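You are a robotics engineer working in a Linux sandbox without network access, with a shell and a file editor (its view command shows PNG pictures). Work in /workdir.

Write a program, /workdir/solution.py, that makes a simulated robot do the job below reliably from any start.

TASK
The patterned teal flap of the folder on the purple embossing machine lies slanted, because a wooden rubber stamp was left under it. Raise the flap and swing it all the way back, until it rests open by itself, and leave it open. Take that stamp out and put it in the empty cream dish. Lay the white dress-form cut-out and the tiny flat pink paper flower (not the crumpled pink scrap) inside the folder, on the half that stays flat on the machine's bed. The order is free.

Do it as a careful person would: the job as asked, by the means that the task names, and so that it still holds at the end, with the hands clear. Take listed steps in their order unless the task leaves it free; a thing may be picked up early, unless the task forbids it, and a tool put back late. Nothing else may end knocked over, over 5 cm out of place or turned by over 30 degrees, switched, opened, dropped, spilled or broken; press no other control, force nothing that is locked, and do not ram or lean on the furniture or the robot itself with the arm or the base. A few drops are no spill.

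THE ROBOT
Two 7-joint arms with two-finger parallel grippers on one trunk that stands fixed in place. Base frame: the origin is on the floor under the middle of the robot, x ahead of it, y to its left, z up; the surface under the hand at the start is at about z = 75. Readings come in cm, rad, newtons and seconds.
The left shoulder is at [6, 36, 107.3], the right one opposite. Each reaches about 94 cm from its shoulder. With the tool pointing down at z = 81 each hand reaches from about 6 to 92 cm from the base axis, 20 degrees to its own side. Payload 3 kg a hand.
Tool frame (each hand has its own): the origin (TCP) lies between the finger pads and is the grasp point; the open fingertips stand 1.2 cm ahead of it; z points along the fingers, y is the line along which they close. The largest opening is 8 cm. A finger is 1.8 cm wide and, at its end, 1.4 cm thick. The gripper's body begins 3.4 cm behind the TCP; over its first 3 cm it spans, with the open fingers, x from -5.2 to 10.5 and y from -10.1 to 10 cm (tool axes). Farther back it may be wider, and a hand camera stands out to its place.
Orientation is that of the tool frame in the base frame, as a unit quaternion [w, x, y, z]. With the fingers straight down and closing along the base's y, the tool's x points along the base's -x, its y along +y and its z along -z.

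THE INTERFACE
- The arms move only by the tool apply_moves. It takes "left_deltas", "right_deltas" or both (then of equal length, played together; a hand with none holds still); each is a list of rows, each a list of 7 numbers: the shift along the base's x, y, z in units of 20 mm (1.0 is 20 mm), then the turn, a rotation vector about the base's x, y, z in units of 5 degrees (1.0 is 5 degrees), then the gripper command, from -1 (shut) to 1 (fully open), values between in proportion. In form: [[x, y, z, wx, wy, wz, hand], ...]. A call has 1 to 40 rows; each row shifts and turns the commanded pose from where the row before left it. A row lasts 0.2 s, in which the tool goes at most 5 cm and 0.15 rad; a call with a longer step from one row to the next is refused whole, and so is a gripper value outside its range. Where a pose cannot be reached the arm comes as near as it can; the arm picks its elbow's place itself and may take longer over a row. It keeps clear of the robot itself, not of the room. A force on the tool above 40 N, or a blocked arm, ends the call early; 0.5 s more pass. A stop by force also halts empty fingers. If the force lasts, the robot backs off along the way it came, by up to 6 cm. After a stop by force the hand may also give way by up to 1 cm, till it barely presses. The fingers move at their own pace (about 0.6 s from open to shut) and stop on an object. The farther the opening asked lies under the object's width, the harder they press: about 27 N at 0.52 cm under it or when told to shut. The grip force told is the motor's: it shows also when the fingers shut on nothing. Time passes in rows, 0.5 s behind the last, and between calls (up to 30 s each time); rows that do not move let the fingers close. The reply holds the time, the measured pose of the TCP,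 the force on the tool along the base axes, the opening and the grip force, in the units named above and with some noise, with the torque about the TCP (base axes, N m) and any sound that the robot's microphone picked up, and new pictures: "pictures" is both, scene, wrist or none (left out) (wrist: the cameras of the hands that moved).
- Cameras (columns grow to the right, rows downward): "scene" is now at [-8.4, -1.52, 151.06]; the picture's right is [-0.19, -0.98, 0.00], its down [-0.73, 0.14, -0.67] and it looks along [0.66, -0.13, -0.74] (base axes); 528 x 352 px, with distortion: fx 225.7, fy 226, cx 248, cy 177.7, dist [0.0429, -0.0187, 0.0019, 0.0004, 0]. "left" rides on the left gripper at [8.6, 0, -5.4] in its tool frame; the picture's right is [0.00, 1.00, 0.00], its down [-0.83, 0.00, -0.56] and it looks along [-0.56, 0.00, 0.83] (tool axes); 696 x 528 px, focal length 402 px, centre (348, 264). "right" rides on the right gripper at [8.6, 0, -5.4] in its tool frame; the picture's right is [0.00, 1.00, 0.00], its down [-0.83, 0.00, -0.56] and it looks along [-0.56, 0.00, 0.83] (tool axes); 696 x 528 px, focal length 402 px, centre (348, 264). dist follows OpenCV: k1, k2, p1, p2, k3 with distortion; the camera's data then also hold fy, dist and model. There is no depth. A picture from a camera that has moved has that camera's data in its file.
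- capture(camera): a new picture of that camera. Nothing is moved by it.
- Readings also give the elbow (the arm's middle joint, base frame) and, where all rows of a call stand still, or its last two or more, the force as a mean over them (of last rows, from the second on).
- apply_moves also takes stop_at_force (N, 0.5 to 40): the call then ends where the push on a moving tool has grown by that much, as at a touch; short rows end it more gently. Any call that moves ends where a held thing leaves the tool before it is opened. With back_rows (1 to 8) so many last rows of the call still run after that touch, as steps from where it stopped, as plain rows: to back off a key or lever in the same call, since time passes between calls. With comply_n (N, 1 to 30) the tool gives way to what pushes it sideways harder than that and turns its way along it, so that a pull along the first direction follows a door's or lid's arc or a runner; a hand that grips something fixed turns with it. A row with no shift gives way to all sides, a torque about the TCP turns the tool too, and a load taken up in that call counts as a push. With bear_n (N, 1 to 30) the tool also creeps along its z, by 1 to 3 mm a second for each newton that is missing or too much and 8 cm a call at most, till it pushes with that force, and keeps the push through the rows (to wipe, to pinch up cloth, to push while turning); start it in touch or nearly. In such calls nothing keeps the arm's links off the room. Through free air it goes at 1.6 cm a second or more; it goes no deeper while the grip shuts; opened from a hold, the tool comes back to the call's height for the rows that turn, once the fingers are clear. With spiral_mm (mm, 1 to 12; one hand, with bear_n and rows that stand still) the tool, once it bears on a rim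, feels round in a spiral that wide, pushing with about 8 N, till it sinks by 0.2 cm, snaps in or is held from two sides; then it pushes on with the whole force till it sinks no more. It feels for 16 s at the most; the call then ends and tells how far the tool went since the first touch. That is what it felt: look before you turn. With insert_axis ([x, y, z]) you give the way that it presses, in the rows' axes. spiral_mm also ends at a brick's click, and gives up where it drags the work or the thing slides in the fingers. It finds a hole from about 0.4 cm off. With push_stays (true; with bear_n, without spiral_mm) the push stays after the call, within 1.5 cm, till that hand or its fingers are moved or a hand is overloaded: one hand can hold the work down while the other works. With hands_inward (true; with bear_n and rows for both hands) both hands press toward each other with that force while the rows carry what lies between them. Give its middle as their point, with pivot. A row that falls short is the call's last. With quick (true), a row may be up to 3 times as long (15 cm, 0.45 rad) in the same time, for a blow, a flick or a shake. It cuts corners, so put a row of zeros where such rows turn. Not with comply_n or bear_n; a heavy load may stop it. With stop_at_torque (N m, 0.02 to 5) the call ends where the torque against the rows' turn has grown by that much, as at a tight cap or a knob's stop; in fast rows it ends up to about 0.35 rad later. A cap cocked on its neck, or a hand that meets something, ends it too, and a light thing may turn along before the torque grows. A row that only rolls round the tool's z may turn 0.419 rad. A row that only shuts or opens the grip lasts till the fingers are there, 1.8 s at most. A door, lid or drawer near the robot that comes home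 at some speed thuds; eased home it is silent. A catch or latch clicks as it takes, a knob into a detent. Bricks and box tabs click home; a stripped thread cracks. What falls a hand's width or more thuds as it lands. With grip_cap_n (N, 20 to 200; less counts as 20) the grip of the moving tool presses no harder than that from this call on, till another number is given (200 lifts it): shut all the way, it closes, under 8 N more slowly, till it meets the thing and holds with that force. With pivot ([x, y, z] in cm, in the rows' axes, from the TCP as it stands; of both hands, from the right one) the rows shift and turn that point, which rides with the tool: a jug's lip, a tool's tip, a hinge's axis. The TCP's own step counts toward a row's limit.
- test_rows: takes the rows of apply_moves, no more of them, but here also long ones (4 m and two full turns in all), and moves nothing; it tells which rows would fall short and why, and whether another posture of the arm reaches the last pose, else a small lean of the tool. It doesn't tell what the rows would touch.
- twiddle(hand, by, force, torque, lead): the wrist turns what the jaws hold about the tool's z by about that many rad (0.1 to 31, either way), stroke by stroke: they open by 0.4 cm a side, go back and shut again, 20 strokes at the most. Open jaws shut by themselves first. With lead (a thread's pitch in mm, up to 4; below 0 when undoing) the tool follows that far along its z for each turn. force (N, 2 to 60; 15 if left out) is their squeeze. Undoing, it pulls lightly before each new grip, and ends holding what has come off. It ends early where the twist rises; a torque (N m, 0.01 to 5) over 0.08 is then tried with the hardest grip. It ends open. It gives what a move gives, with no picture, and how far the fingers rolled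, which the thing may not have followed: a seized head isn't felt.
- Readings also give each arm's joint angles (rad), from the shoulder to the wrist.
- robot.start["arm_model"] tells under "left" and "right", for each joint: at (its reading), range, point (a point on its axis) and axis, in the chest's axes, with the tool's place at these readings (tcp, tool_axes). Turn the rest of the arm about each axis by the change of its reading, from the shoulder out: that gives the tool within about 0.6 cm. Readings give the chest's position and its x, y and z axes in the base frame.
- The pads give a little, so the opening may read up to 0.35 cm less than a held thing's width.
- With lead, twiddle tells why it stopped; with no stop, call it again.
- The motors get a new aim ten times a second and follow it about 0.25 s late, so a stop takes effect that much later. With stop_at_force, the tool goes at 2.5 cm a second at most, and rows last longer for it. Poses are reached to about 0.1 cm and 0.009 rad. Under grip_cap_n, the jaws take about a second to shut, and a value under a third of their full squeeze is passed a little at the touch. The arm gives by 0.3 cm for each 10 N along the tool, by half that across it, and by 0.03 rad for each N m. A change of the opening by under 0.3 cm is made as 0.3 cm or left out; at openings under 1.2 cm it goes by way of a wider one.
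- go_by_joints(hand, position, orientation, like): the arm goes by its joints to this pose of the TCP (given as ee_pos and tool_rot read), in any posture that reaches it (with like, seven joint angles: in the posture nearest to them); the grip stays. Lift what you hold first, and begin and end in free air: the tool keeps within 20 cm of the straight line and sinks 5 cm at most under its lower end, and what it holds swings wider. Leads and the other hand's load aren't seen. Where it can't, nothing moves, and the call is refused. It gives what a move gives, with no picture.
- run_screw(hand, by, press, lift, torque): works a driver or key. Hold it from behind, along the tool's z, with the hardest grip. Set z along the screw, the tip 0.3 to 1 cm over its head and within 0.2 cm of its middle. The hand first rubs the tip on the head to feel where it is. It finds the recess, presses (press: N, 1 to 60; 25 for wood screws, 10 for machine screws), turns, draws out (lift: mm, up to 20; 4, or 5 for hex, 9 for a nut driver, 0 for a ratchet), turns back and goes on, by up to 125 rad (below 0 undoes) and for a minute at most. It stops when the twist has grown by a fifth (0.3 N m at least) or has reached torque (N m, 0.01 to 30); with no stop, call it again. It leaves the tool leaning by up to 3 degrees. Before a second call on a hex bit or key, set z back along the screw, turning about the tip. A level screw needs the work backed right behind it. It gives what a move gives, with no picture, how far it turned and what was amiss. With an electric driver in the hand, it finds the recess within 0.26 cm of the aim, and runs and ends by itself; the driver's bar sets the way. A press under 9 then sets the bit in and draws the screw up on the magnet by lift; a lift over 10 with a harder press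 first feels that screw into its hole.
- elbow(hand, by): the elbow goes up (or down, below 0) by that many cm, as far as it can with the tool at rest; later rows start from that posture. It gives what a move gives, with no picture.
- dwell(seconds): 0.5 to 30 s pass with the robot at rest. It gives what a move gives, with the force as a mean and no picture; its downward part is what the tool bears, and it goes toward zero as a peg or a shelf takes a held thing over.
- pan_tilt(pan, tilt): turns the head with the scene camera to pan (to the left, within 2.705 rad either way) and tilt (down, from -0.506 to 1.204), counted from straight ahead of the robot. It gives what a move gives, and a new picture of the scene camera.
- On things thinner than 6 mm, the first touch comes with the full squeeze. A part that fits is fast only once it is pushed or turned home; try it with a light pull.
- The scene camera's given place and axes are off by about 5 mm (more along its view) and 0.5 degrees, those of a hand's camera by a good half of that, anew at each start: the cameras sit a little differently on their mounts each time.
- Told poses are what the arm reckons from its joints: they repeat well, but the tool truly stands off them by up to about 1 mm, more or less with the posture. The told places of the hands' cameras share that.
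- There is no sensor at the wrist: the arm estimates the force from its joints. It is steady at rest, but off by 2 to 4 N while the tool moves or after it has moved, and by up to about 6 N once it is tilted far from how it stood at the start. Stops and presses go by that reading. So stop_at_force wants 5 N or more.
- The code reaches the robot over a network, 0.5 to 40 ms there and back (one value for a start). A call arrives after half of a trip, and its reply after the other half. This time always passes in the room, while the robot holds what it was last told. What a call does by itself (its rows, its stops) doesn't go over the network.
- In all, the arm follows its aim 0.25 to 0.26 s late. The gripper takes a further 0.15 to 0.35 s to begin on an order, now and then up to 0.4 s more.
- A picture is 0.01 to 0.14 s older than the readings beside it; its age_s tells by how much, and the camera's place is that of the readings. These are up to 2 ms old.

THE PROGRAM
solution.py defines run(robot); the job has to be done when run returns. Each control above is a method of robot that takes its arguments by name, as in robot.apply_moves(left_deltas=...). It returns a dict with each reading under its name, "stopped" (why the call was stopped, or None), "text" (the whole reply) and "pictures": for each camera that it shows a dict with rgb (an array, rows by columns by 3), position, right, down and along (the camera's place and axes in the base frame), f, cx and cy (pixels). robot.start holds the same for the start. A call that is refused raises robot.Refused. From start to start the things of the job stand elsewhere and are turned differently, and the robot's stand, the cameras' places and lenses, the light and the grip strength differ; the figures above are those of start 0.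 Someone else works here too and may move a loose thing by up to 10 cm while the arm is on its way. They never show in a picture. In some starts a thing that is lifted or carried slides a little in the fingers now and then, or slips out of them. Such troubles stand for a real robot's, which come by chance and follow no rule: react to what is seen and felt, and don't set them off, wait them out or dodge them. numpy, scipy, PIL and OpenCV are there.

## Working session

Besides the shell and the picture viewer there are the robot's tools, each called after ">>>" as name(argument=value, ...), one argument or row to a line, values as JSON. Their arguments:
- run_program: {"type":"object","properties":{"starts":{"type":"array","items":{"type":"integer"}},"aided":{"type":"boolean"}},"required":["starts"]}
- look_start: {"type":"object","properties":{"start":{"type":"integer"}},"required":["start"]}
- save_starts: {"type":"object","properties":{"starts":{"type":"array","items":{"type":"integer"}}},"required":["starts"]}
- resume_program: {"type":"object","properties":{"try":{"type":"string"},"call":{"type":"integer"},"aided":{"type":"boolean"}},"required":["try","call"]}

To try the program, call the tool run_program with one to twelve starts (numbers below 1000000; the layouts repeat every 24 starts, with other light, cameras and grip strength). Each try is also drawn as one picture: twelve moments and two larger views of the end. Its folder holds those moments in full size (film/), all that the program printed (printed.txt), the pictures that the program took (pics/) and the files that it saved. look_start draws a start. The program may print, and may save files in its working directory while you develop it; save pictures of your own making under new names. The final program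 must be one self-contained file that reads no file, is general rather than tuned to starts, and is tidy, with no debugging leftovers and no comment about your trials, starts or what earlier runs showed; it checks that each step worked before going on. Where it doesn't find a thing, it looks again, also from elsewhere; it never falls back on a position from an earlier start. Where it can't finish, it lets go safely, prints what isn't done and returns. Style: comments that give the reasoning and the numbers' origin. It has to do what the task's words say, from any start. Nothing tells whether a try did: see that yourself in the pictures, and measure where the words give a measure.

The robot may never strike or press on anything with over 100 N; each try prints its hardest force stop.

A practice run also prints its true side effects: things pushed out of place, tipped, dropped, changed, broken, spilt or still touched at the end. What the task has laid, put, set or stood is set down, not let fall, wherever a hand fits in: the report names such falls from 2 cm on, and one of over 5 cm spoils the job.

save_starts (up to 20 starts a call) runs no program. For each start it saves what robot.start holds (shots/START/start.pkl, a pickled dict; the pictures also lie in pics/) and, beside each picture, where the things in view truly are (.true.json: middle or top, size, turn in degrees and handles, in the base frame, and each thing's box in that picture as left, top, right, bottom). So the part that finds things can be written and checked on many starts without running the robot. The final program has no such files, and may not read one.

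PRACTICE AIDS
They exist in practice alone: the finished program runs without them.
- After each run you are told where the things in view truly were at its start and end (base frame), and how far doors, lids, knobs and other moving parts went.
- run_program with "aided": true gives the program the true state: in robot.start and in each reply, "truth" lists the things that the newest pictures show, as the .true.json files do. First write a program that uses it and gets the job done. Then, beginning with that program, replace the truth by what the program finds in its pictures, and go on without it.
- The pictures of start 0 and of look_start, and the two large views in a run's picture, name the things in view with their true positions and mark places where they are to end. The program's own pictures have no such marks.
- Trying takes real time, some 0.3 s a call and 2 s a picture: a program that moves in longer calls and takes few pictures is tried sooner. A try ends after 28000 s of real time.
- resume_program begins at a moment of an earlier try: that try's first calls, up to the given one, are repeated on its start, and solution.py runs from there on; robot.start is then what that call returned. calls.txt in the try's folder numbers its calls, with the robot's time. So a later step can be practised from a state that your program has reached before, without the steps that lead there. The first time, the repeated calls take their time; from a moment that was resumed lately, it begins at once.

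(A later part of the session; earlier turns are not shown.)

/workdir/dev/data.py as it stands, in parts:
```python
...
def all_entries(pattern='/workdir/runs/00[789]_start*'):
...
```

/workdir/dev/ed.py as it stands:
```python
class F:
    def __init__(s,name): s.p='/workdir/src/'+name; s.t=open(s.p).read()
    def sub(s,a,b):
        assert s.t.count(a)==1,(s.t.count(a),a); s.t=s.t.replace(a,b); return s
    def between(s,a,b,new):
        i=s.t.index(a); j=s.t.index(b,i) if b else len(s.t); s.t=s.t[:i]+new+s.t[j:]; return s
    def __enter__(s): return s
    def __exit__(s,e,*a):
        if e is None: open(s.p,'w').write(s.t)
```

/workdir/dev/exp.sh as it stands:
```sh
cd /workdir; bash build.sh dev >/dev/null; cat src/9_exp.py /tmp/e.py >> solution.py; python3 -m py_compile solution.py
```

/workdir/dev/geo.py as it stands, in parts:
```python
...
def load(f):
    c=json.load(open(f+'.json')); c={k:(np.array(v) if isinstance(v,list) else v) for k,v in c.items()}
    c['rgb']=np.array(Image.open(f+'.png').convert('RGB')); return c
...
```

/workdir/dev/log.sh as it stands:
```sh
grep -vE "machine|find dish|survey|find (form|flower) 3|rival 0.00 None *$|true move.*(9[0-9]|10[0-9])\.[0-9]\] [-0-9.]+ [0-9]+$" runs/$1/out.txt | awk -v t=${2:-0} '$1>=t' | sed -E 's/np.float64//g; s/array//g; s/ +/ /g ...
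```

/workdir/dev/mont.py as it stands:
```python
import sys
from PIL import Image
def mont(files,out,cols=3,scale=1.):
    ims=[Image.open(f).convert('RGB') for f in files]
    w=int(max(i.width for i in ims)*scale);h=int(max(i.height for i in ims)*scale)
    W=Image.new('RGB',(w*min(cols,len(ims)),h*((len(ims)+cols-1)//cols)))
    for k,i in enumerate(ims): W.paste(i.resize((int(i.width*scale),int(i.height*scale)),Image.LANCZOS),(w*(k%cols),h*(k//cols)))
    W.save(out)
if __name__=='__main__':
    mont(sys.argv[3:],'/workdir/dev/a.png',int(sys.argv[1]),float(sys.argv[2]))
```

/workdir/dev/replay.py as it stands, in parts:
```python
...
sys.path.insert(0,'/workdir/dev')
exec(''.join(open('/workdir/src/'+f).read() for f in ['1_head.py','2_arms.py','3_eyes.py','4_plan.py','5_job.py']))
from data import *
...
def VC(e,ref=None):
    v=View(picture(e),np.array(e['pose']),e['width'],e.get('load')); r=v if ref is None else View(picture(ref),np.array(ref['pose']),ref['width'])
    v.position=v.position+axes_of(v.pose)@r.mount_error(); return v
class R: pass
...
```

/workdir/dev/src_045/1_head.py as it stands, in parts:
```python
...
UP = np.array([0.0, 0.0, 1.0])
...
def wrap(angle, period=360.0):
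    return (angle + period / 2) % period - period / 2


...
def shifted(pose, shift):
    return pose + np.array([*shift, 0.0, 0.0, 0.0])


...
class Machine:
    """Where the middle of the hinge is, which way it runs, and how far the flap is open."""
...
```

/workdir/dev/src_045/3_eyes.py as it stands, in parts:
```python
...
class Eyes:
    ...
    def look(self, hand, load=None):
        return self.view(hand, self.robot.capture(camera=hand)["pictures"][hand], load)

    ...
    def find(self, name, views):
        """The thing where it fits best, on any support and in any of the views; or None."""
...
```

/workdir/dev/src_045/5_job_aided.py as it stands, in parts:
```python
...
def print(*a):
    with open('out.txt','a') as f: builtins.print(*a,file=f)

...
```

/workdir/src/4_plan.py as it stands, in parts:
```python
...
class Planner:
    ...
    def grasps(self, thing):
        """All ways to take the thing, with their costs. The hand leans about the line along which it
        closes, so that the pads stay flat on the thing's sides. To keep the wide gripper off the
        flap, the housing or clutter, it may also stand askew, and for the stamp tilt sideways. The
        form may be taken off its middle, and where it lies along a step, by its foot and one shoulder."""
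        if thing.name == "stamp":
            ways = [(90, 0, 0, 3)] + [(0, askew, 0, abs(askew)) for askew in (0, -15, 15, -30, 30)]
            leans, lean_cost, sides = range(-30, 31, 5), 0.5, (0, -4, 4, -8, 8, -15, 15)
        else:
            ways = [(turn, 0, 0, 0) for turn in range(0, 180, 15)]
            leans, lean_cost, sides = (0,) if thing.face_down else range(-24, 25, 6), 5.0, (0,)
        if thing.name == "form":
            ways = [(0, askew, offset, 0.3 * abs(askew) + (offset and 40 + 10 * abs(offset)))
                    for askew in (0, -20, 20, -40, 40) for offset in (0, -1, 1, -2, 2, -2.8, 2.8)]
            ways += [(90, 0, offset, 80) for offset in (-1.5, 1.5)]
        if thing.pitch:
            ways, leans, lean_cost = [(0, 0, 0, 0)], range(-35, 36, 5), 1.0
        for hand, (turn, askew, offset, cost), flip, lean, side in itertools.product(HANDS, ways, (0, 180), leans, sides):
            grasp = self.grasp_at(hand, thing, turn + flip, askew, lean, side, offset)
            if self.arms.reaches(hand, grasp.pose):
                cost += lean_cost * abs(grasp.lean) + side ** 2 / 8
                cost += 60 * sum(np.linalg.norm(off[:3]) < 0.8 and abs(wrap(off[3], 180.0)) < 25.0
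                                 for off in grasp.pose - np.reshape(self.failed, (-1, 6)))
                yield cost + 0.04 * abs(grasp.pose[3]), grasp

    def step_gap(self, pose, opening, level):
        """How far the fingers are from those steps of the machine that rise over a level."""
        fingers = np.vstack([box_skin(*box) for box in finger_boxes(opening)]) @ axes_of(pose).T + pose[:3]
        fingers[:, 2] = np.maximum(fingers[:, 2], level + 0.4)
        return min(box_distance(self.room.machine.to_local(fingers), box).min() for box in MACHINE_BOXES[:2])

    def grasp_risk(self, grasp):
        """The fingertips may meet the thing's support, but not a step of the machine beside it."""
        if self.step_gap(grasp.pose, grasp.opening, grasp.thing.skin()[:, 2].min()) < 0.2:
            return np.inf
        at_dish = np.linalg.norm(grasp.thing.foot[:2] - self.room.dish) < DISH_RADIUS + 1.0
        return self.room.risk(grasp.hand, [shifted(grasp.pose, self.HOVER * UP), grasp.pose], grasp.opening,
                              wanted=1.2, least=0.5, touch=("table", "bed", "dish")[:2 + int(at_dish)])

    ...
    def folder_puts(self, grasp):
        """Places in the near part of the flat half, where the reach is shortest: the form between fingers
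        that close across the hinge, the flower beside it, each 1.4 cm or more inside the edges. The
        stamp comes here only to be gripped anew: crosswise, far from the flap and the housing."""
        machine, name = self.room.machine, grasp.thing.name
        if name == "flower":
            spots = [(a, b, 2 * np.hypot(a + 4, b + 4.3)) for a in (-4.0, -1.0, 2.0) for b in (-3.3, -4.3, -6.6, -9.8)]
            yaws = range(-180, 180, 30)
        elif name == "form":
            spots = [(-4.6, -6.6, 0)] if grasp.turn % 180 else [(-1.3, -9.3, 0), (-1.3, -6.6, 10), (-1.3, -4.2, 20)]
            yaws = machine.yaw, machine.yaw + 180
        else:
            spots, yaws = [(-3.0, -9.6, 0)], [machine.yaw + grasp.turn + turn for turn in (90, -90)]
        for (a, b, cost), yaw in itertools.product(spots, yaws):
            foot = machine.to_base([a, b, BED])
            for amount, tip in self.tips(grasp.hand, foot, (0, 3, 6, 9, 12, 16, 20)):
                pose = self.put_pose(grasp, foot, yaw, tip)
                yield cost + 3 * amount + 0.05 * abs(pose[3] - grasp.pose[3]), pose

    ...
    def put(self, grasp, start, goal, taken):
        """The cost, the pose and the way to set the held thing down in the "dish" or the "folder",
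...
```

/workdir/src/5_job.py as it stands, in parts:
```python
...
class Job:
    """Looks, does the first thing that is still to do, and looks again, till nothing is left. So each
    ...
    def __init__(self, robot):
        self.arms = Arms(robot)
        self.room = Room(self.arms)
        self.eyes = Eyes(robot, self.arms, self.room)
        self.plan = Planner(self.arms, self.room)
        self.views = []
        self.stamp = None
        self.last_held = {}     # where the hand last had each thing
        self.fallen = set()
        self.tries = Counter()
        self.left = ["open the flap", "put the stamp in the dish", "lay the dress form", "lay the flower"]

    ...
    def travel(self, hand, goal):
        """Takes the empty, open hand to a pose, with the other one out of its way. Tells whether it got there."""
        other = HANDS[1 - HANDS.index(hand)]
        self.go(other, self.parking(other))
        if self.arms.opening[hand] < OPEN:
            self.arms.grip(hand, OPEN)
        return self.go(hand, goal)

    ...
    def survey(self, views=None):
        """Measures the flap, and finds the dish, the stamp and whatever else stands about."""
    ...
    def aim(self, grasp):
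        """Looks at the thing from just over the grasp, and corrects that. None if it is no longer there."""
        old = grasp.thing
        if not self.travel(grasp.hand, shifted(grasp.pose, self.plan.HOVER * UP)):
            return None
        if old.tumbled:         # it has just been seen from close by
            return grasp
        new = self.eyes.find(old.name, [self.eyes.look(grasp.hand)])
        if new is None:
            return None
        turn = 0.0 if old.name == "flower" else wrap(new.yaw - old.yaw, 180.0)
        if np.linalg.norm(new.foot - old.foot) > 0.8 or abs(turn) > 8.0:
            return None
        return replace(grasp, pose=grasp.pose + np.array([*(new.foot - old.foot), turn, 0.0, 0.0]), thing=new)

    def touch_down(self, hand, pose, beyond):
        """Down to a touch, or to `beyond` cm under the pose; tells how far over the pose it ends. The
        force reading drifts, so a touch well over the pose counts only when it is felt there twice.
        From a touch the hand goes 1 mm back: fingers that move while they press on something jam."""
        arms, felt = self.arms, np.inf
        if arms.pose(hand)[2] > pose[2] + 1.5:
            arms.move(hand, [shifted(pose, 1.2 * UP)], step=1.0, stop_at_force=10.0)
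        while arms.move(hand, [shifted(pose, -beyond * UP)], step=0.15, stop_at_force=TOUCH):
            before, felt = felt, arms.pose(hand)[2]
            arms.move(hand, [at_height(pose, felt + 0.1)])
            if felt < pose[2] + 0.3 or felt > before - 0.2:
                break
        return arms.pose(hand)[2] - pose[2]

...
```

>>> resume_program(
  try="045_start110",
  call=99,
  aided=true,
)

```text
start 110: the program ran to its end; ended at 645 s after 91 calls; force stops 0; side effects: chipboard dress form was let fall 4 cm into its place; picture: runs/049_start110/film.png
truly, at the start (base frame, cm): embossing folder lid middle [81.1, -2.2, 81.4], turned to 20.5 degrees (shut 0.0, open 150.0); rubber stamp middle [80.9, -5.5, 80.2], turned -90.0 degrees; dish top [70.6, 14.9, 75.7], turned 25.0 degrees; chipboard dress form middle [56.8, -5.0, 75.2], turned -90.0 degrees; embossing folder top [80.9, -2.5, 78.9], turned -90.0 degrees; paper flower middle [56.0, 3.0, 75.3], turned -90.0 degrees; punch lever middle [66.8, -22.5, 80.6], turned to -0.0 degrees (shut 0.0, open 20.0); bead tub middle [58.0, 14.0, 77.8], turned -90.0 degrees; circle punch middle [63.5, -24.5, 77.5], turned -90.0 degrees; bead dish middle [70.6, 14.9, 76.6], turned 25.0 degrees; card kit pack middle [66.2, -37.9, 75.6], turned -110.0 degrees; cream rosette middle [73.6, -37.7, 76.7]; blush rosette middle [77.2, -41.0, 78.6]; paper pad middle [61.4, -40.4, 75.2], turned -110.0 degrees; pearl paint cap middle [81.3, -47.8, 83.2], turned -30.0 degrees; pearl paint cap middle [83.2, -45.8, 83.2], turned 10.0 degrees
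truly, at the end (base frame, cm): embossing folder lid middle [81.1, 9.9, 82.4], turned to 150.0 degrees (shut 0.0, open 150.0); rubber stamp middle [70.5, 14.7, 77.4], turned -130.0 degrees; dish top [70.6, 14.9, 75.7], turned 25.0 degrees; chipboard dress form middle [70.0, -5.6, 75.2], turned -177.0 degrees; embossing folder top [80.9, -2.5, 78.9], turned -90.0 degrees; paper flower middle [56.0, 3.0, 75.3], turned -90.0 degrees; punch lever middle [66.8, -22.5, 80.6], turned to -0.0 degrees (shut 0.0, open 20.0); card blank middle [40.0, -45.0, 75.0], turned -90.0 degrees; bead tub middle [58.0, 14.0, 77.8], turned -90.0 degrees; punch ram middle [66.5, -22.5, 78.6], slid to -0.0 (shut 0.0, open 1.6); paper pad middle [61.4, -40.4, 75.2], turned -110.0 degrees; circle punch middle [63.5, -24.5, 77.5], turned -90.0 degrees; card kit pack middle [66.2, -37.9, 75.6], turned -110.0 degrees; card strip middle [60.5, -13.5, 75.0], turned -86.0 degrees; cream rosette middle [73.6, -37.7, 76.7]; bead dish middle [70.6, 14.9, 76.6], turned 25.0 degrees
truly, parts that move: embossing folder lid turns from 0 (shut) to 150 (open) degrees: 20.5 at the start, 20.5 to 150 on the way, 150 at the end; punch lever turns from 0 (shut) to 20 (open) degrees: -0 at the start, -0 to -0 on the way, -0 at the end; embosser bed slides from 0 (shut) to 228 (open) mm: 0 at the start, 0 to 0 on the way, 0 at the end; punch ram slides from 0 (shut) to 16 (open) mm: -0 at the start, -0 to -0 on the way, -0 at the end; embosser crank turns from 0 (shut) to 360 (open) degrees: 0 at the start, 0 to 0 on the way, 0 at the end; embosser roller turns from 0 (shut) to 360 (open) degrees: 0 at the start, 0 to 0 on the way, 0 at the end
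GAVE UP 10 tries with the form failed {'form': 11}
```

```bash
cd /workdir; bash dev/log.sh 049_start110 0 40 | grep -v "find stamp"
```

```text
244 fetch ('form', 'folder', (150.0), ('right', ([ 68.32, -5.14, 76.2 , 184. , 0. , 0. ]), 7.1))
282 fetch ('form', 'folder', (150.0), ('right', ([ 68.32, -5.14, 76.2 , 184. , 0. , 0. ]), 7.1))
319 fetch ('form', 'folder', (151.0), ('right', ([ 68.32, -5.14, 76.2 , 184. , 0. , 0. ]), 7.1))
358 fetch ('form', 'folder', (150.0), ('right', ([ 68.32, -5.14, 76.2 , 184. , 0. , 0. ]), 7.1))
395 fetch ('form', 'folder', (150.0), ('right', ([ 68.32, -5.14, 76.2 , 184. , 0. , 0. ]), 7.1))
433 fetch ('form', 'folder', (150.0), ('right', ([ 68.32, -5.14, 76.2 , 184. , 0. , 0. ]), 7.1))
472 fetch ('form', 'folder', (150.0), ('right', ([ 68.32, -5.14, 76.2 , 184. , 0. , 0. ]), 7.1))
510 fetch ('form', 'folder', (151.0), ('right', ([ 68.32, -5.06, 76.2 , 184. , 0. , 0. ]), 7.1))
550 fetch ('form', 'folder', (150.0), ('right', ([ 68.32, -5.14, 76.2 , 184. , 0. , 0. ]), 7.1))
588 fetch ('form', 'folder', (151.0), ('right', ([ 68.32, -5.14, 76.2 , 184. , 0. , 0. ]), 7.1))
626 GAVE UP 10 tries with the form failed {'form': 11}
```

```bash
cd /workdir; sed -n 1,22p runs/049_start110/out.txt | cut -c1-170; ls runs/049_start110/pics | head -12
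```

```text
244   machine [ 81.1    4.1    0.   150.     0.95] [0. 0. 0.]
244   find dish 3 pic 2 fit 0.58 rival 0.20 (array([70.42, 14.78, 75.  ]), 0) [-0.18 -0.12  0.  ]
244   find stamp 3 pic 2 fit 0.51 rival 0.13 (array([70.34, 14.5 , 76.2 ]), 50) [-0.16 -0.2   0.4 ]
244 survey 414 cpu 8
244   find form 3 pic 2 fit 0.60 rival 0.20 (array([69.9 , -6.18, 75.  ]), 274) [-0.13 -0.08  0.  ]
244   find flower 3 pic 2 fit 0.60 rival 0.15 (array([55.9,  2.9, 75. ]), 52) [-0.1 -0.1  0. ]
244 fetch ('form', 'folder', np.float64(150.0), ('right', array([ 68.32,  -5.14,  76.2 , 184.  ,   0.  ,   0.  ]), 7.1)) cpu 1
269   find form 1 pic 3 fit 0.24 rival 0.00 None 
282   machine [ 81.1    4.1    0.   150.     0.95] [0. 0. 0.]
282   find dish 3 pic 6 fit 0.58 rival 0.19 (array([70.42, 14.78, 75.  ]), 0) [-0.18 -0.12  0.  ]
282   find stamp 3 pic 6 fit 0.49 rival 0.14 (array([70.34, 14.5 , 76.2 ]), 50) [-0.16 -0.2   0.4 ]
282 survey 383 cpu 7
282   find form 3 pic 6 fit 0.61 rival 0.19 (array([69.9 , -6.18, 75.  ]), 274) [-0.13 -0.08  0.  ]
282   find flower 3 pic 6 fit 0.57 rival 0.17 (array([55.9 ,  2.98, 75.  ]), 50) [-0.1  -0.02  0.  ]
282 fetch ('form', 'folder', np.float64(150.0), ('right', array([ 68.32,  -5.14,  76.2 , 184.  ,   0.  ,   0.  ]), 7.1)) cpu 1
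305   find form 1 pic 7 fit 0.24 rival 0.00 None 
319   machine [ 81.1    4.1    0.   151.     0.95] [0. 0. 1.]
319   find dish 3 pic 10 fit 0.58 rival 0.20 (array([70.5 , 14.82, 75.  ]), 0) [-0.1  -0.08  0.  ]
319   find stamp 3 pic 10 fit 0.52 rival 0.17 (array([70.3 , 14.54, 76.2 ]), 50) [-0.2  -0.16  0.4 ]
319 survey 351 cpu 7
319   find form 3 pic 10 fit 0.60 rival 0.20 (array([69.9 , -6.18, 75.  ]), 274) [-0.13 -0.08  0.  ]
319   find flower 3 pic 10 fit 0.58 rival 0.19 (array([55.9 ,  2.98, 75.  ]), 54) [-0.1  -0.02  0.  ]
123_right.json
123_right.png
125_scene.json
125_scene.png
126_left.json
126_left.png
127_right.json
127_right.png
129_right.json
129_right.png
131_right.json
131_right.png
```

```bash
cd /workdir; PYTHONPATH=/workdir/dev python3 - <<'E'
from ed import *
with F('5_job.py') as f:
    f.between('''        """Looks at the thing from just over the grasp''','''    def touch_down''','''        """Looks at the thing from just over the grasp, and corrects that. If it is not seen there, it may
        have been moved: None. But if the next survey finds it at the same place, it is merely hidden."""
        old = grasp.thing
        if not self.travel(grasp.hand, shifted(grasp.pose, self.plan.HOVER * UP)):
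            return None
        if old.tumbled:         # it has just been seen from close by
            return grasp
        new = self.eyes.find(old.name, [self.eyes.look(grasp.hand)])
        if new and np.linalg.norm(new.foot - old.foot) < 0.8:
            turn = 0.0 if old.name == "flower" else wrap(new.yaw - old.yaw, 180.0)
            if abs(turn) <= 8.0:
                return replace(grasp, pose=grasp.pose + np.array([*(new.foot - old.foot), turn, 0.0, 0.0]), thing=new)
        hidden = np.linalg.norm(old.foot - self.missed) < 0.5
        self.missed = old.foot
        return grasp if hidden else None

''')
    f.sub('''        self.fallen = set()
''','''        self.fallen = set()
        self.missed = np.zeros(3)   # where a thing was last aimed at in vain
''')
E
cd dev; cat > t_len.py <<'E'
from replay import *
L=all_entries('/workdir/runs/049_start110'); r=R(); r.start=pickle.load(open('/workdir/shots/14/start.pkl','rb')); j=Job(r)
j.room.machine=Machine(81.1,4.1,0,150); j.room.dish=L[3]['dish']; j.survey([VC(e) for e in L[:3]])
th=j.eyes.find('form',j.views)
for c,g in j.plan.grasps(th):
    if g.turn%180 and g.lean==0: print(c,g.hand,g.pose,j.plan.step_gap(g.pose,8,75),j.plan.grasp_risk(g),j.plan.put(g,g.pose,'folder',())[:2])
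E
python3 t_len.py
```

```text
Traceback (most recent call last):
  File "/workdir/dev/t_len.py", line 2, in <module>
    L=all_entries('/workdir/runs/049_start110'); r=R(); r.start=pickle.load(open('/workdir/shots/14/start.pkl','rb')); j=Job(r)
  File "/workdir/dev/data.py", line 8, in all_entries
    for e in entries(run):
             ~~~~~~~^^^^^
  File "/workdir/dev/show.py", line 6, in entries
    assert len(files)==len(log),(run,len(files),len(log))
           ^^^^^^^^^^^^^^^^^^^^
AssertionError: ('/workdir/runs/049_start110', 47, 43)
```

```bash
cd /workdir/dev; sed -n 1,14p show.py; cat data.py; ls ../runs/049_start110/pics/*.png | sed 's/.*\///' | tr '\n' ' '
```

```text
import sys,pickle,glob,json,os,numpy as np
from mont import mont
def entries(run):
    log=pickle.load(open(run+'/log.pkl','rb'))
    files=sorted(f for f in glob.glob(run+'/pics/*.png') if not os.path.basename(f).startswith('000_'))
    assert len(files)==len(log),(run,len(files),len(log))
    for e,f in zip(log,files): e['file']=f
    return log
if __name__=='__main__':
    log=entries(sys.argv[1]); fs=[]
    for t in sys.argv[4:]:
        fs+=[log[int(t)]['file']] if t.isdigit() else [e['file'] for e in log if e['tag']==t]
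    print([os.path.basename(f) for f in fs])
    mont(fs,'/workdir/dev/a.png',int(sys.argv[2]),float(sys.argv[3]))
import pickle,glob,json,numpy as np
from PIL import Image
from show import entries
def all_entries(pattern='/workdir/runs/00[789]_start*'):
    out=[]
    for run in sorted(glob.glob(pattern)):
        known={}
        for e in entries(run):
            for t in e['truth'] or []: known[t['name']]=t
            e['known']=dict(known); e['seen']={t['name']:t for t in e['truth'] or []}; e['run']=run.split('/')[-1]
            out.append(e)
    return out
def picture(e): return dict(e['pic'],rgb=np.array(Image.open(e['file']).convert('RGB')))
def start_entries(starts=range(24)):
    from truth import truth
    out=[]
    for s in starts:
        st=pickle.load(open(f'/workdir/shots/{s}/start.pkl','rb'))
        for c in ('left','right'):
            p=dict(st['pictures'][c]); p.pop('rgb')
            seen={t['name']:t for t in json.load(open(f'/workdir/shots/{s}/pics/000_{c}.true.json'))['things']}
            out.append(dict(tag='start',cam=c,pic=p,file=f'/workdir/shots/{s}/pics/000_{c}.png',known=truth(s),seen=seen,width=8.,run=f'shot{s}',rgb=st['pictures'][c]['rgb']))
    return out
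_p=picture
def picture(e): return dict(e['pic'],rgb=e['rgb']) if 'rgb' in e else _p(e)
123_right.png 125_scene.png 126_left.png 127_right.png 129_right.png 131_right.png 133_right.png 136_right.png 138_right.png 140_right.png 142_right.png 145_right.png 147_right.png 149_right.png 151_right.png 154_right.png 156_right.png 158_right.png 160_right.png 163_right.png 165_right.png 167_right.png 169_right.png 172_right.png 174_right.png 176_right.png 178_right.png 181_right.png 183_right.png 185_right.png 187_right.png 190_right.png 192_right.png 194_right.png 196_right.png 199_right.png 201_right.png 203_right.png 205_right.png 208_right.png 210_right.png 212_right.png 214_right.png 217_right.png 219_right.png 221_right.png 223_right.png 
```

```bash
cd /workdir/dev; sed -i "s/    assert len(files)==len(log).*/    files=files[len(files)-len(log):]/" show.py; python3 t_len.py; python3 show.py /workdir/runs/049_start110 2 1 0 3
```

```text
80.16 right [68.32 -5.14 76.2   4.    0.    0.  ] 1.3684874457374292 19.999999999999886 (np.float64(46.29817859869712), array([ 77.88,  -3.71,  80.18, 180.  ,   2.57,  -5.42]))
87.36 right [ 71.32  -4.93  76.2  184.     0.     0.  ] -1.1999999999999886 inf (np.float64(20.0), array([75.  , -3.65, 80.1 ,  0.  ,  0.  ,  0.  ]))
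80.16 right [71.32 -4.93 76.2   4.    0.    0.  ] -1.1999999999999886 inf (np.float64(19.6), array([ 75.  ,  -3.65,  80.1 , 180.  ,   0.  ,   0.  ]))
87.36 right [ 68.32  -5.14  76.2  184.     0.     0.  ] 1.3684874457374292 19.999999999999886 (np.float64(20.0), array([78.  , -3.65, 80.1 ,  0.  ,  0.  ,  0.  ]))
80.16 left [68.32 -5.14 76.2   4.    0.    0.  ] 1.3684874457374292 19.999999999999886 (np.float64(47.0), array([  77.82,   -3.55,   80.38, -180.  ,   -4.31,   -7.9 ]))
87.04 left [  71.32   -4.93   76.2  -176.      0.      0.  ] -1.1999999999999886 inf (np.float64(28.6), array([74.95, -3.62, 80.06,  0.  , -1.44, -2.63]))
80.16 left [71.32 -4.93 76.2   4.    0.    0.  ] -1.1999999999999886 inf (np.float64(29.000000000000004), array([  74.95,   -3.62,   80.06, -180.  ,   -1.44,   -2.63]))
87.04 left [  68.32   -5.14   76.2  -176.      0.      0.  ] 1.3684874457374292 19.999999999999886 (np.float64(46.599999999999994), array([77.82, -3.55, 80.38,  0.  , -4.31, -7.9 ]))
['129_right.png', '136_right.png']
```

```bash
cd /workdir; sed -i 's/\[(-4.6, -6.6, 0)\] if grasp.turn/[(-4.6, -7.4, 0)] if grasp.turn/; s/the flower beside it, each 1.4 cm or more inside the edges/the flower beside it, each 1 cm or more inside the edges/' src/4_plan.py; cd dev; python3 t_len.py | grep -v inf; cd ..; bash dev/exp.sh
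```

```text
80.16 right [68.32 -5.14 76.2   4.    0.    0.  ] 1.3684874457374292 19.999999999999886 (np.float64(40.085394828316154), array([75.  , -2.15, 80.1 ,  0.  ,  0.  ,  0.  ]))
87.36 right [ 68.32  -5.14  76.2  184.     0.     0.  ] 1.3684874457374292 19.999999999999886 (np.float64(20.0), array([78.  , -4.45, 80.1 ,  0.  ,  0.  ,  0.  ]))
80.16 left [68.32 -5.14 76.2   4.    0.    0.  ] 1.3684874457374292 19.999999999999886 (np.float64(40.085394828316154), array([75.  , -2.15, 80.1 ,  0.  ,  0.  ,  0.  ]))
87.04 left [  68.32   -5.14   76.2  -176.      0.      0.  ] 1.3684874457374292 19.999999999999886 (np.float64(40.08539482831614), array([  75.  ,   -2.15,   80.1 , -180.  ,    0.  ,    0.  ]))
```

View /workdir/dev/a.png

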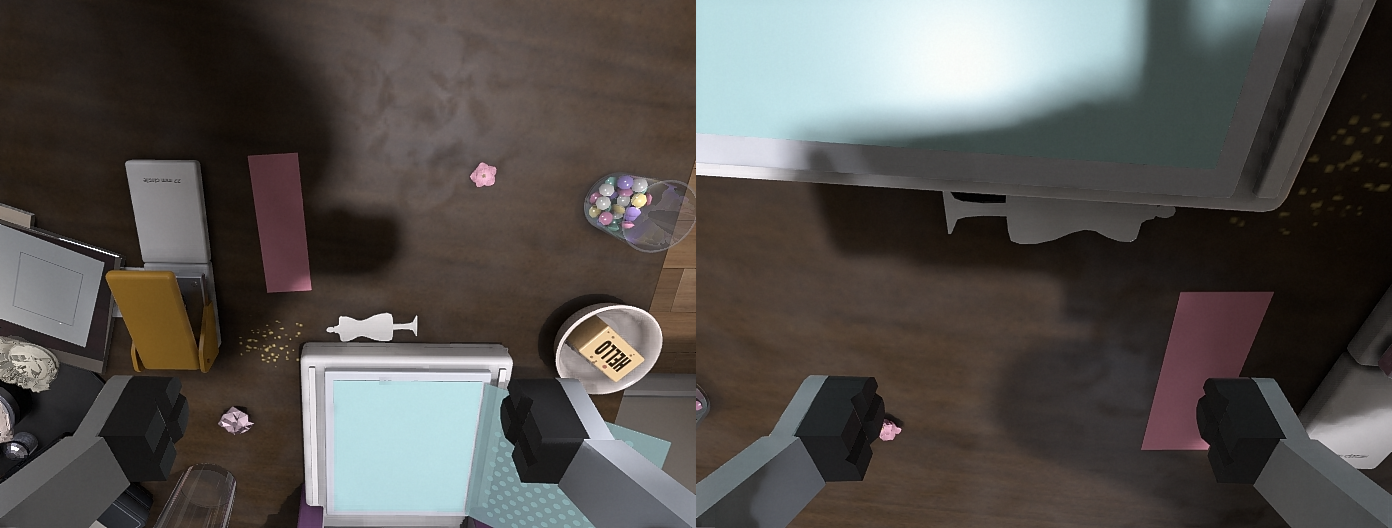

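```bash
cd /workdir; sed -i 's/ways += \[(90, 0, offset, 80) for offset in (-1.5, 1.5)\]/ways.append((90, 0, -1.5, 80))      # beside its neck, on the side of the camera/' src/4_plan.py; cd dev; python3 t_len.py | grep -v inf; cd ..; bash dev/exp.sh
```

```text
80.16 right [68.32 -5.14 76.2   4.    0.    0.  ] 1.3684874457374292 19.999999999999886 (np.float64(40.085394828316154), array([75.  , -2.15, 80.1 ,  0.  ,  0.  ,  0.  ]))
80.16 left [68.32 -5.14 76.2   4.    0.    0.  ] 1.3684874457374292 19.999999999999886 (np.float64(40.085394828316154), array([75.  , -2.15, 80.1 ,  0.  ,  0.  ,  0.  ]))
```

>>> resume_program(
  try="045_start110",
  call=99,
  aided=true,
)

```text
start 110: the program ran to its end; ended at 348 s after 49 calls; force stops 1, the hardest at 40 N; side effects: none; picture: runs/050_start110/film.png
truly, at the start (base frame, cm): embossing folder lid middle [81.1, -2.2, 81.4], turned to 20.5 degrees (shut 0.0, open 150.0); rubber stamp middle [80.9, -5.5, 80.2], turned -90.0 degrees; dish top [70.6, 14.9, 75.7], turned 25.0 degrees; chipboard dress form middle [56.8, -5.0, 75.2], turned -90.0 degrees; embossing folder top [80.9, -2.5, 78.9], turned -90.0 degrees; paper flower middle [56.0, 3.0, 75.3], turned -90.0 degrees; punch lever middle [66.8, -22.5, 80.6], turned to -0.0 degrees (shut 0.0, open 20.0); bead tub middle [58.0, 14.0, 77.8], turned -90.0 degrees; circle punch middle [63.5, -24.5, 77.5], turned -90.0 degrees; bead dish middle [70.6, 14.9, 76.6], turned 25.0 degrees; card kit pack middle [66.2, -37.9, 75.6], turned -110.0 degrees; cream rosette middle [73.6, -37.7, 76.7]; blush rosette middle [77.2, -41.0, 78.6]; paper pad middle [61.4, -40.4, 75.2], turned -110.0 degrees; pearl paint cap middle [81.3, -47.8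, 83.2], turned -30.0 degrees; pearl paint cap middle [83.2, -45.8, 83.2], turned 10.0 degrees
truly, at the end (base frame, cm): embossing folder lid middle [81.1, 9.9, 82.4], turned to 150.0 degrees (shut 0.0, open 150.0); rubber stamp middle [70.5, 14.7, 77.4], turned -130.0 degrees; dish top [70.6, 14.9, 75.7], turned 25.0 degrees; chipboard dress form middle [76.7, -2.8, 79.0], turned -178.0 degrees; embossing folder top [80.9, -2.5, 78.9], turned -90.0 degrees; paper flower middle [79.9, -5.4, 79.1], turned 5.0 degrees; punch lever middle [66.8, -22.5, 80.6], turned to -0.0 degrees (shut 0.0, open 20.0); card blank middle [40.0, -45.0, 75.0], turned -90.0 degrees; bead tub middle [58.0, 14.0, 77.8], turned -90.0 degrees; punch ram middle [66.5, -22.5, 78.6], slid to -0.0 (shut 0.0, open 1.6); paper pad middle [61.4, -40.4, 75.2], turned -110.0 degrees; circle punch middle [63.5, -24.5, 77.5], turned -90.0 degrees; card kit pack middle [66.2, -37.9, 75.6], turned -110.0 degrees; card strip middle [60.5, -13.5, 75.0], turned -86.0 degrees; cream rosette middle [73.6, -37.7, 76.7]; bead dish middle [70.6, 14.9, 76.6], turned 25.0 degrees
truly, parts that move: embossing folder lid turns from 0 (shut) to 150 (open) degrees: 20.5 at the start, 20.5 to 150 on the way, 150 at the end; punch lever turns from 0 (shut) to 20 (open) degrees: -0 at the start, -0 to -0 on the way, -0 at the end; embosser bed slides from 0 (shut) to 228 (open) mm: 0 at the start, 0 to 0 on the way, 0 at the end; punch ram slides from 0 (shut) to 16 (open) mm: -0 at the start, -0 to -0 on the way, -0 at the end; embosser crank turns from 0 (shut) to 360 (open) degrees: 0 at the start, 0 to 0 on the way, 0 at the end; embosser roller turns from 0 (shut) to 360 (open) degrees: 0 at the start, 0 to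 0 on the way, 0 at the end
DONE {'form': 1, 'flower': 1}
```

```bash
cd /workdir; bash dev/log.sh 050_start110 0 40 | grep -v "find stamp"
```

```text
244 fetch ('form', 'folder', (150.0), ('right', ([68.32, -5.14, 76.2 , 4. , 0. , 0. ]), 7.1))
259 find form 1 pic 3 fit 0.54 rival 0.21 (([69.98, -6.1 , 75. ]), 274) [-0.05 -0. 0. ]
268 touch right [68.43 -5. 76.25] F [-2.3, 0.1, 0.6]
271 pick (True, 7.08, 18.2, None)
278 touch right [75.02 -2.18 80.18] F [-1.8, 0.1, 0.6]
281 set_down (([75. , -2.15, 80.1 , 0. , 0. , 0. ]), 7.08)
284 true move chipboard dress form [70.0, -5.6, 75.2] -> [76.7, -2.8, 79.0] -178.0 0
288 fetch ('flower', 'folder', (150.0), ('right', ([55.9 , 2.98, 76.2 , 35. , 0. , 0. ]), 2.0))
305 find flower 1 pic 7 fit 0.51 rival 0.14 (([55.82, 2.98, 75. ]), 50) [-0.18 -0.02 0. ]
313 MOVE right stopped in row 10 (right hand): the force on the tool passed its limit at 40 N (the readings are fro off [ 0.06 0.05 1.54 0.02 0.29 -0.15]
316 pick (True, 1.81, 18.4, None)
321 MOVE right stopped in row 13 (right hand): the held thing left the tool; the commanded pose is now the measured off [ 0.1 -0.15 -0.04 -0.11 0.01 0.14]
328 true move paper flower [56.0, 3.0, 75.3] -> [79.9, -5.4, 79.1] 5.0 0
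332 DONE {'form': 1, 'flower': 1}
```

```bash
cd /workdir; grep -H "passed its limit" runs/*/out.txt | sed -E 's/runs\///; s/out.txt//; s/stopped in//; s/the force on the tool passed its limit at 40 N//; s/\(the readings are fro?//; s/ +/ /g' | cut -c1-130; echo; cat runs/*/out.txt | grep -c " touch "; tail -20 runs/050_start110/calls.txt
```

```text
013_start12/:158 MOVE right row 8 (right hand): m off [-0.03 0.06 1.51 0. -0.11 0.11]
025_start37/:483 MOVE right row 8 (right hand): m off [ 0.31 0. 0.54 0.11 -0.11 -0.04]
045_start110/:273 MOVE right row 35 (right hand): off [ 0.92 -0.09 -0.41 -0.23 0.23 -0.23]
048_start110/:367 MOVE right row 39 (right hand): off [ 0.3 -0.11 -0.42 -0.11 0.21 -0.53]
050_start110/:313 MOVE right row 10 (right hand): off [ 0.06 0.05 1.54 0.02 0.29 -0.15]

413
129 288.0 s capture
130 304.8 s apply_moves
131 304.9 s capture
132 307.8 s apply_moves
133 310.6 s apply_moves
134 313.1 s apply_moves
135 313.8 s apply_moves
136 316.2 s apply_moves
137 317.8 s apply_moves
138 320.8 s apply_moves
139 322.0 s apply_moves
140 322.9 s apply_moves
141 324.8 s apply_moves
142 327.6 s apply_moves
143 327.6 s capture
144 329.6 s apply_moves
145 329.6 s capture
146 331.5 s apply_moves
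147 331.5 s capture
148 348.2 s apply_moves
```

```bash
cd /workdir; sed -i 's/step=0.15, stop_at_force=TOUCH/step=0.1, stop_at_force=TOUCH/' src/5_job.py; bash build.sh dev; cat dev/odd.sh dev/brief.sh
```

```text
1471 ../solution.py
for d in runs/$1_start*; do echo "== $d"; grep -E "MOVE|GO FAILED|ERR|Stopped|pick \(False|pick.*stopped|fetch.*None" $d/out.txt | cut -c1-210;  grep "true move" $d/out.txt | grep -vE "\] -> \[[-0-9., ]*(77.4|77.5|79.0|79.1|8[0-9]\.[0-9])\]" | cut -c1-150; grep -E "^[0-9]+ +find.*None" $d/out.txt | grep -v "stamp 3 pic 2" | cut -c1-100; done
for r in "$@"; do d=$(ls -d /workdir/runs/${r}_* | head -1); echo == $(basename $d); bash /workdir/dev/log.sh $(basename $d) 0 200 | grep -vE "find stamp 3|set_down|tumbled [a-z]* 3|find (form|flower) 1 " | cut -c1-150; done
```

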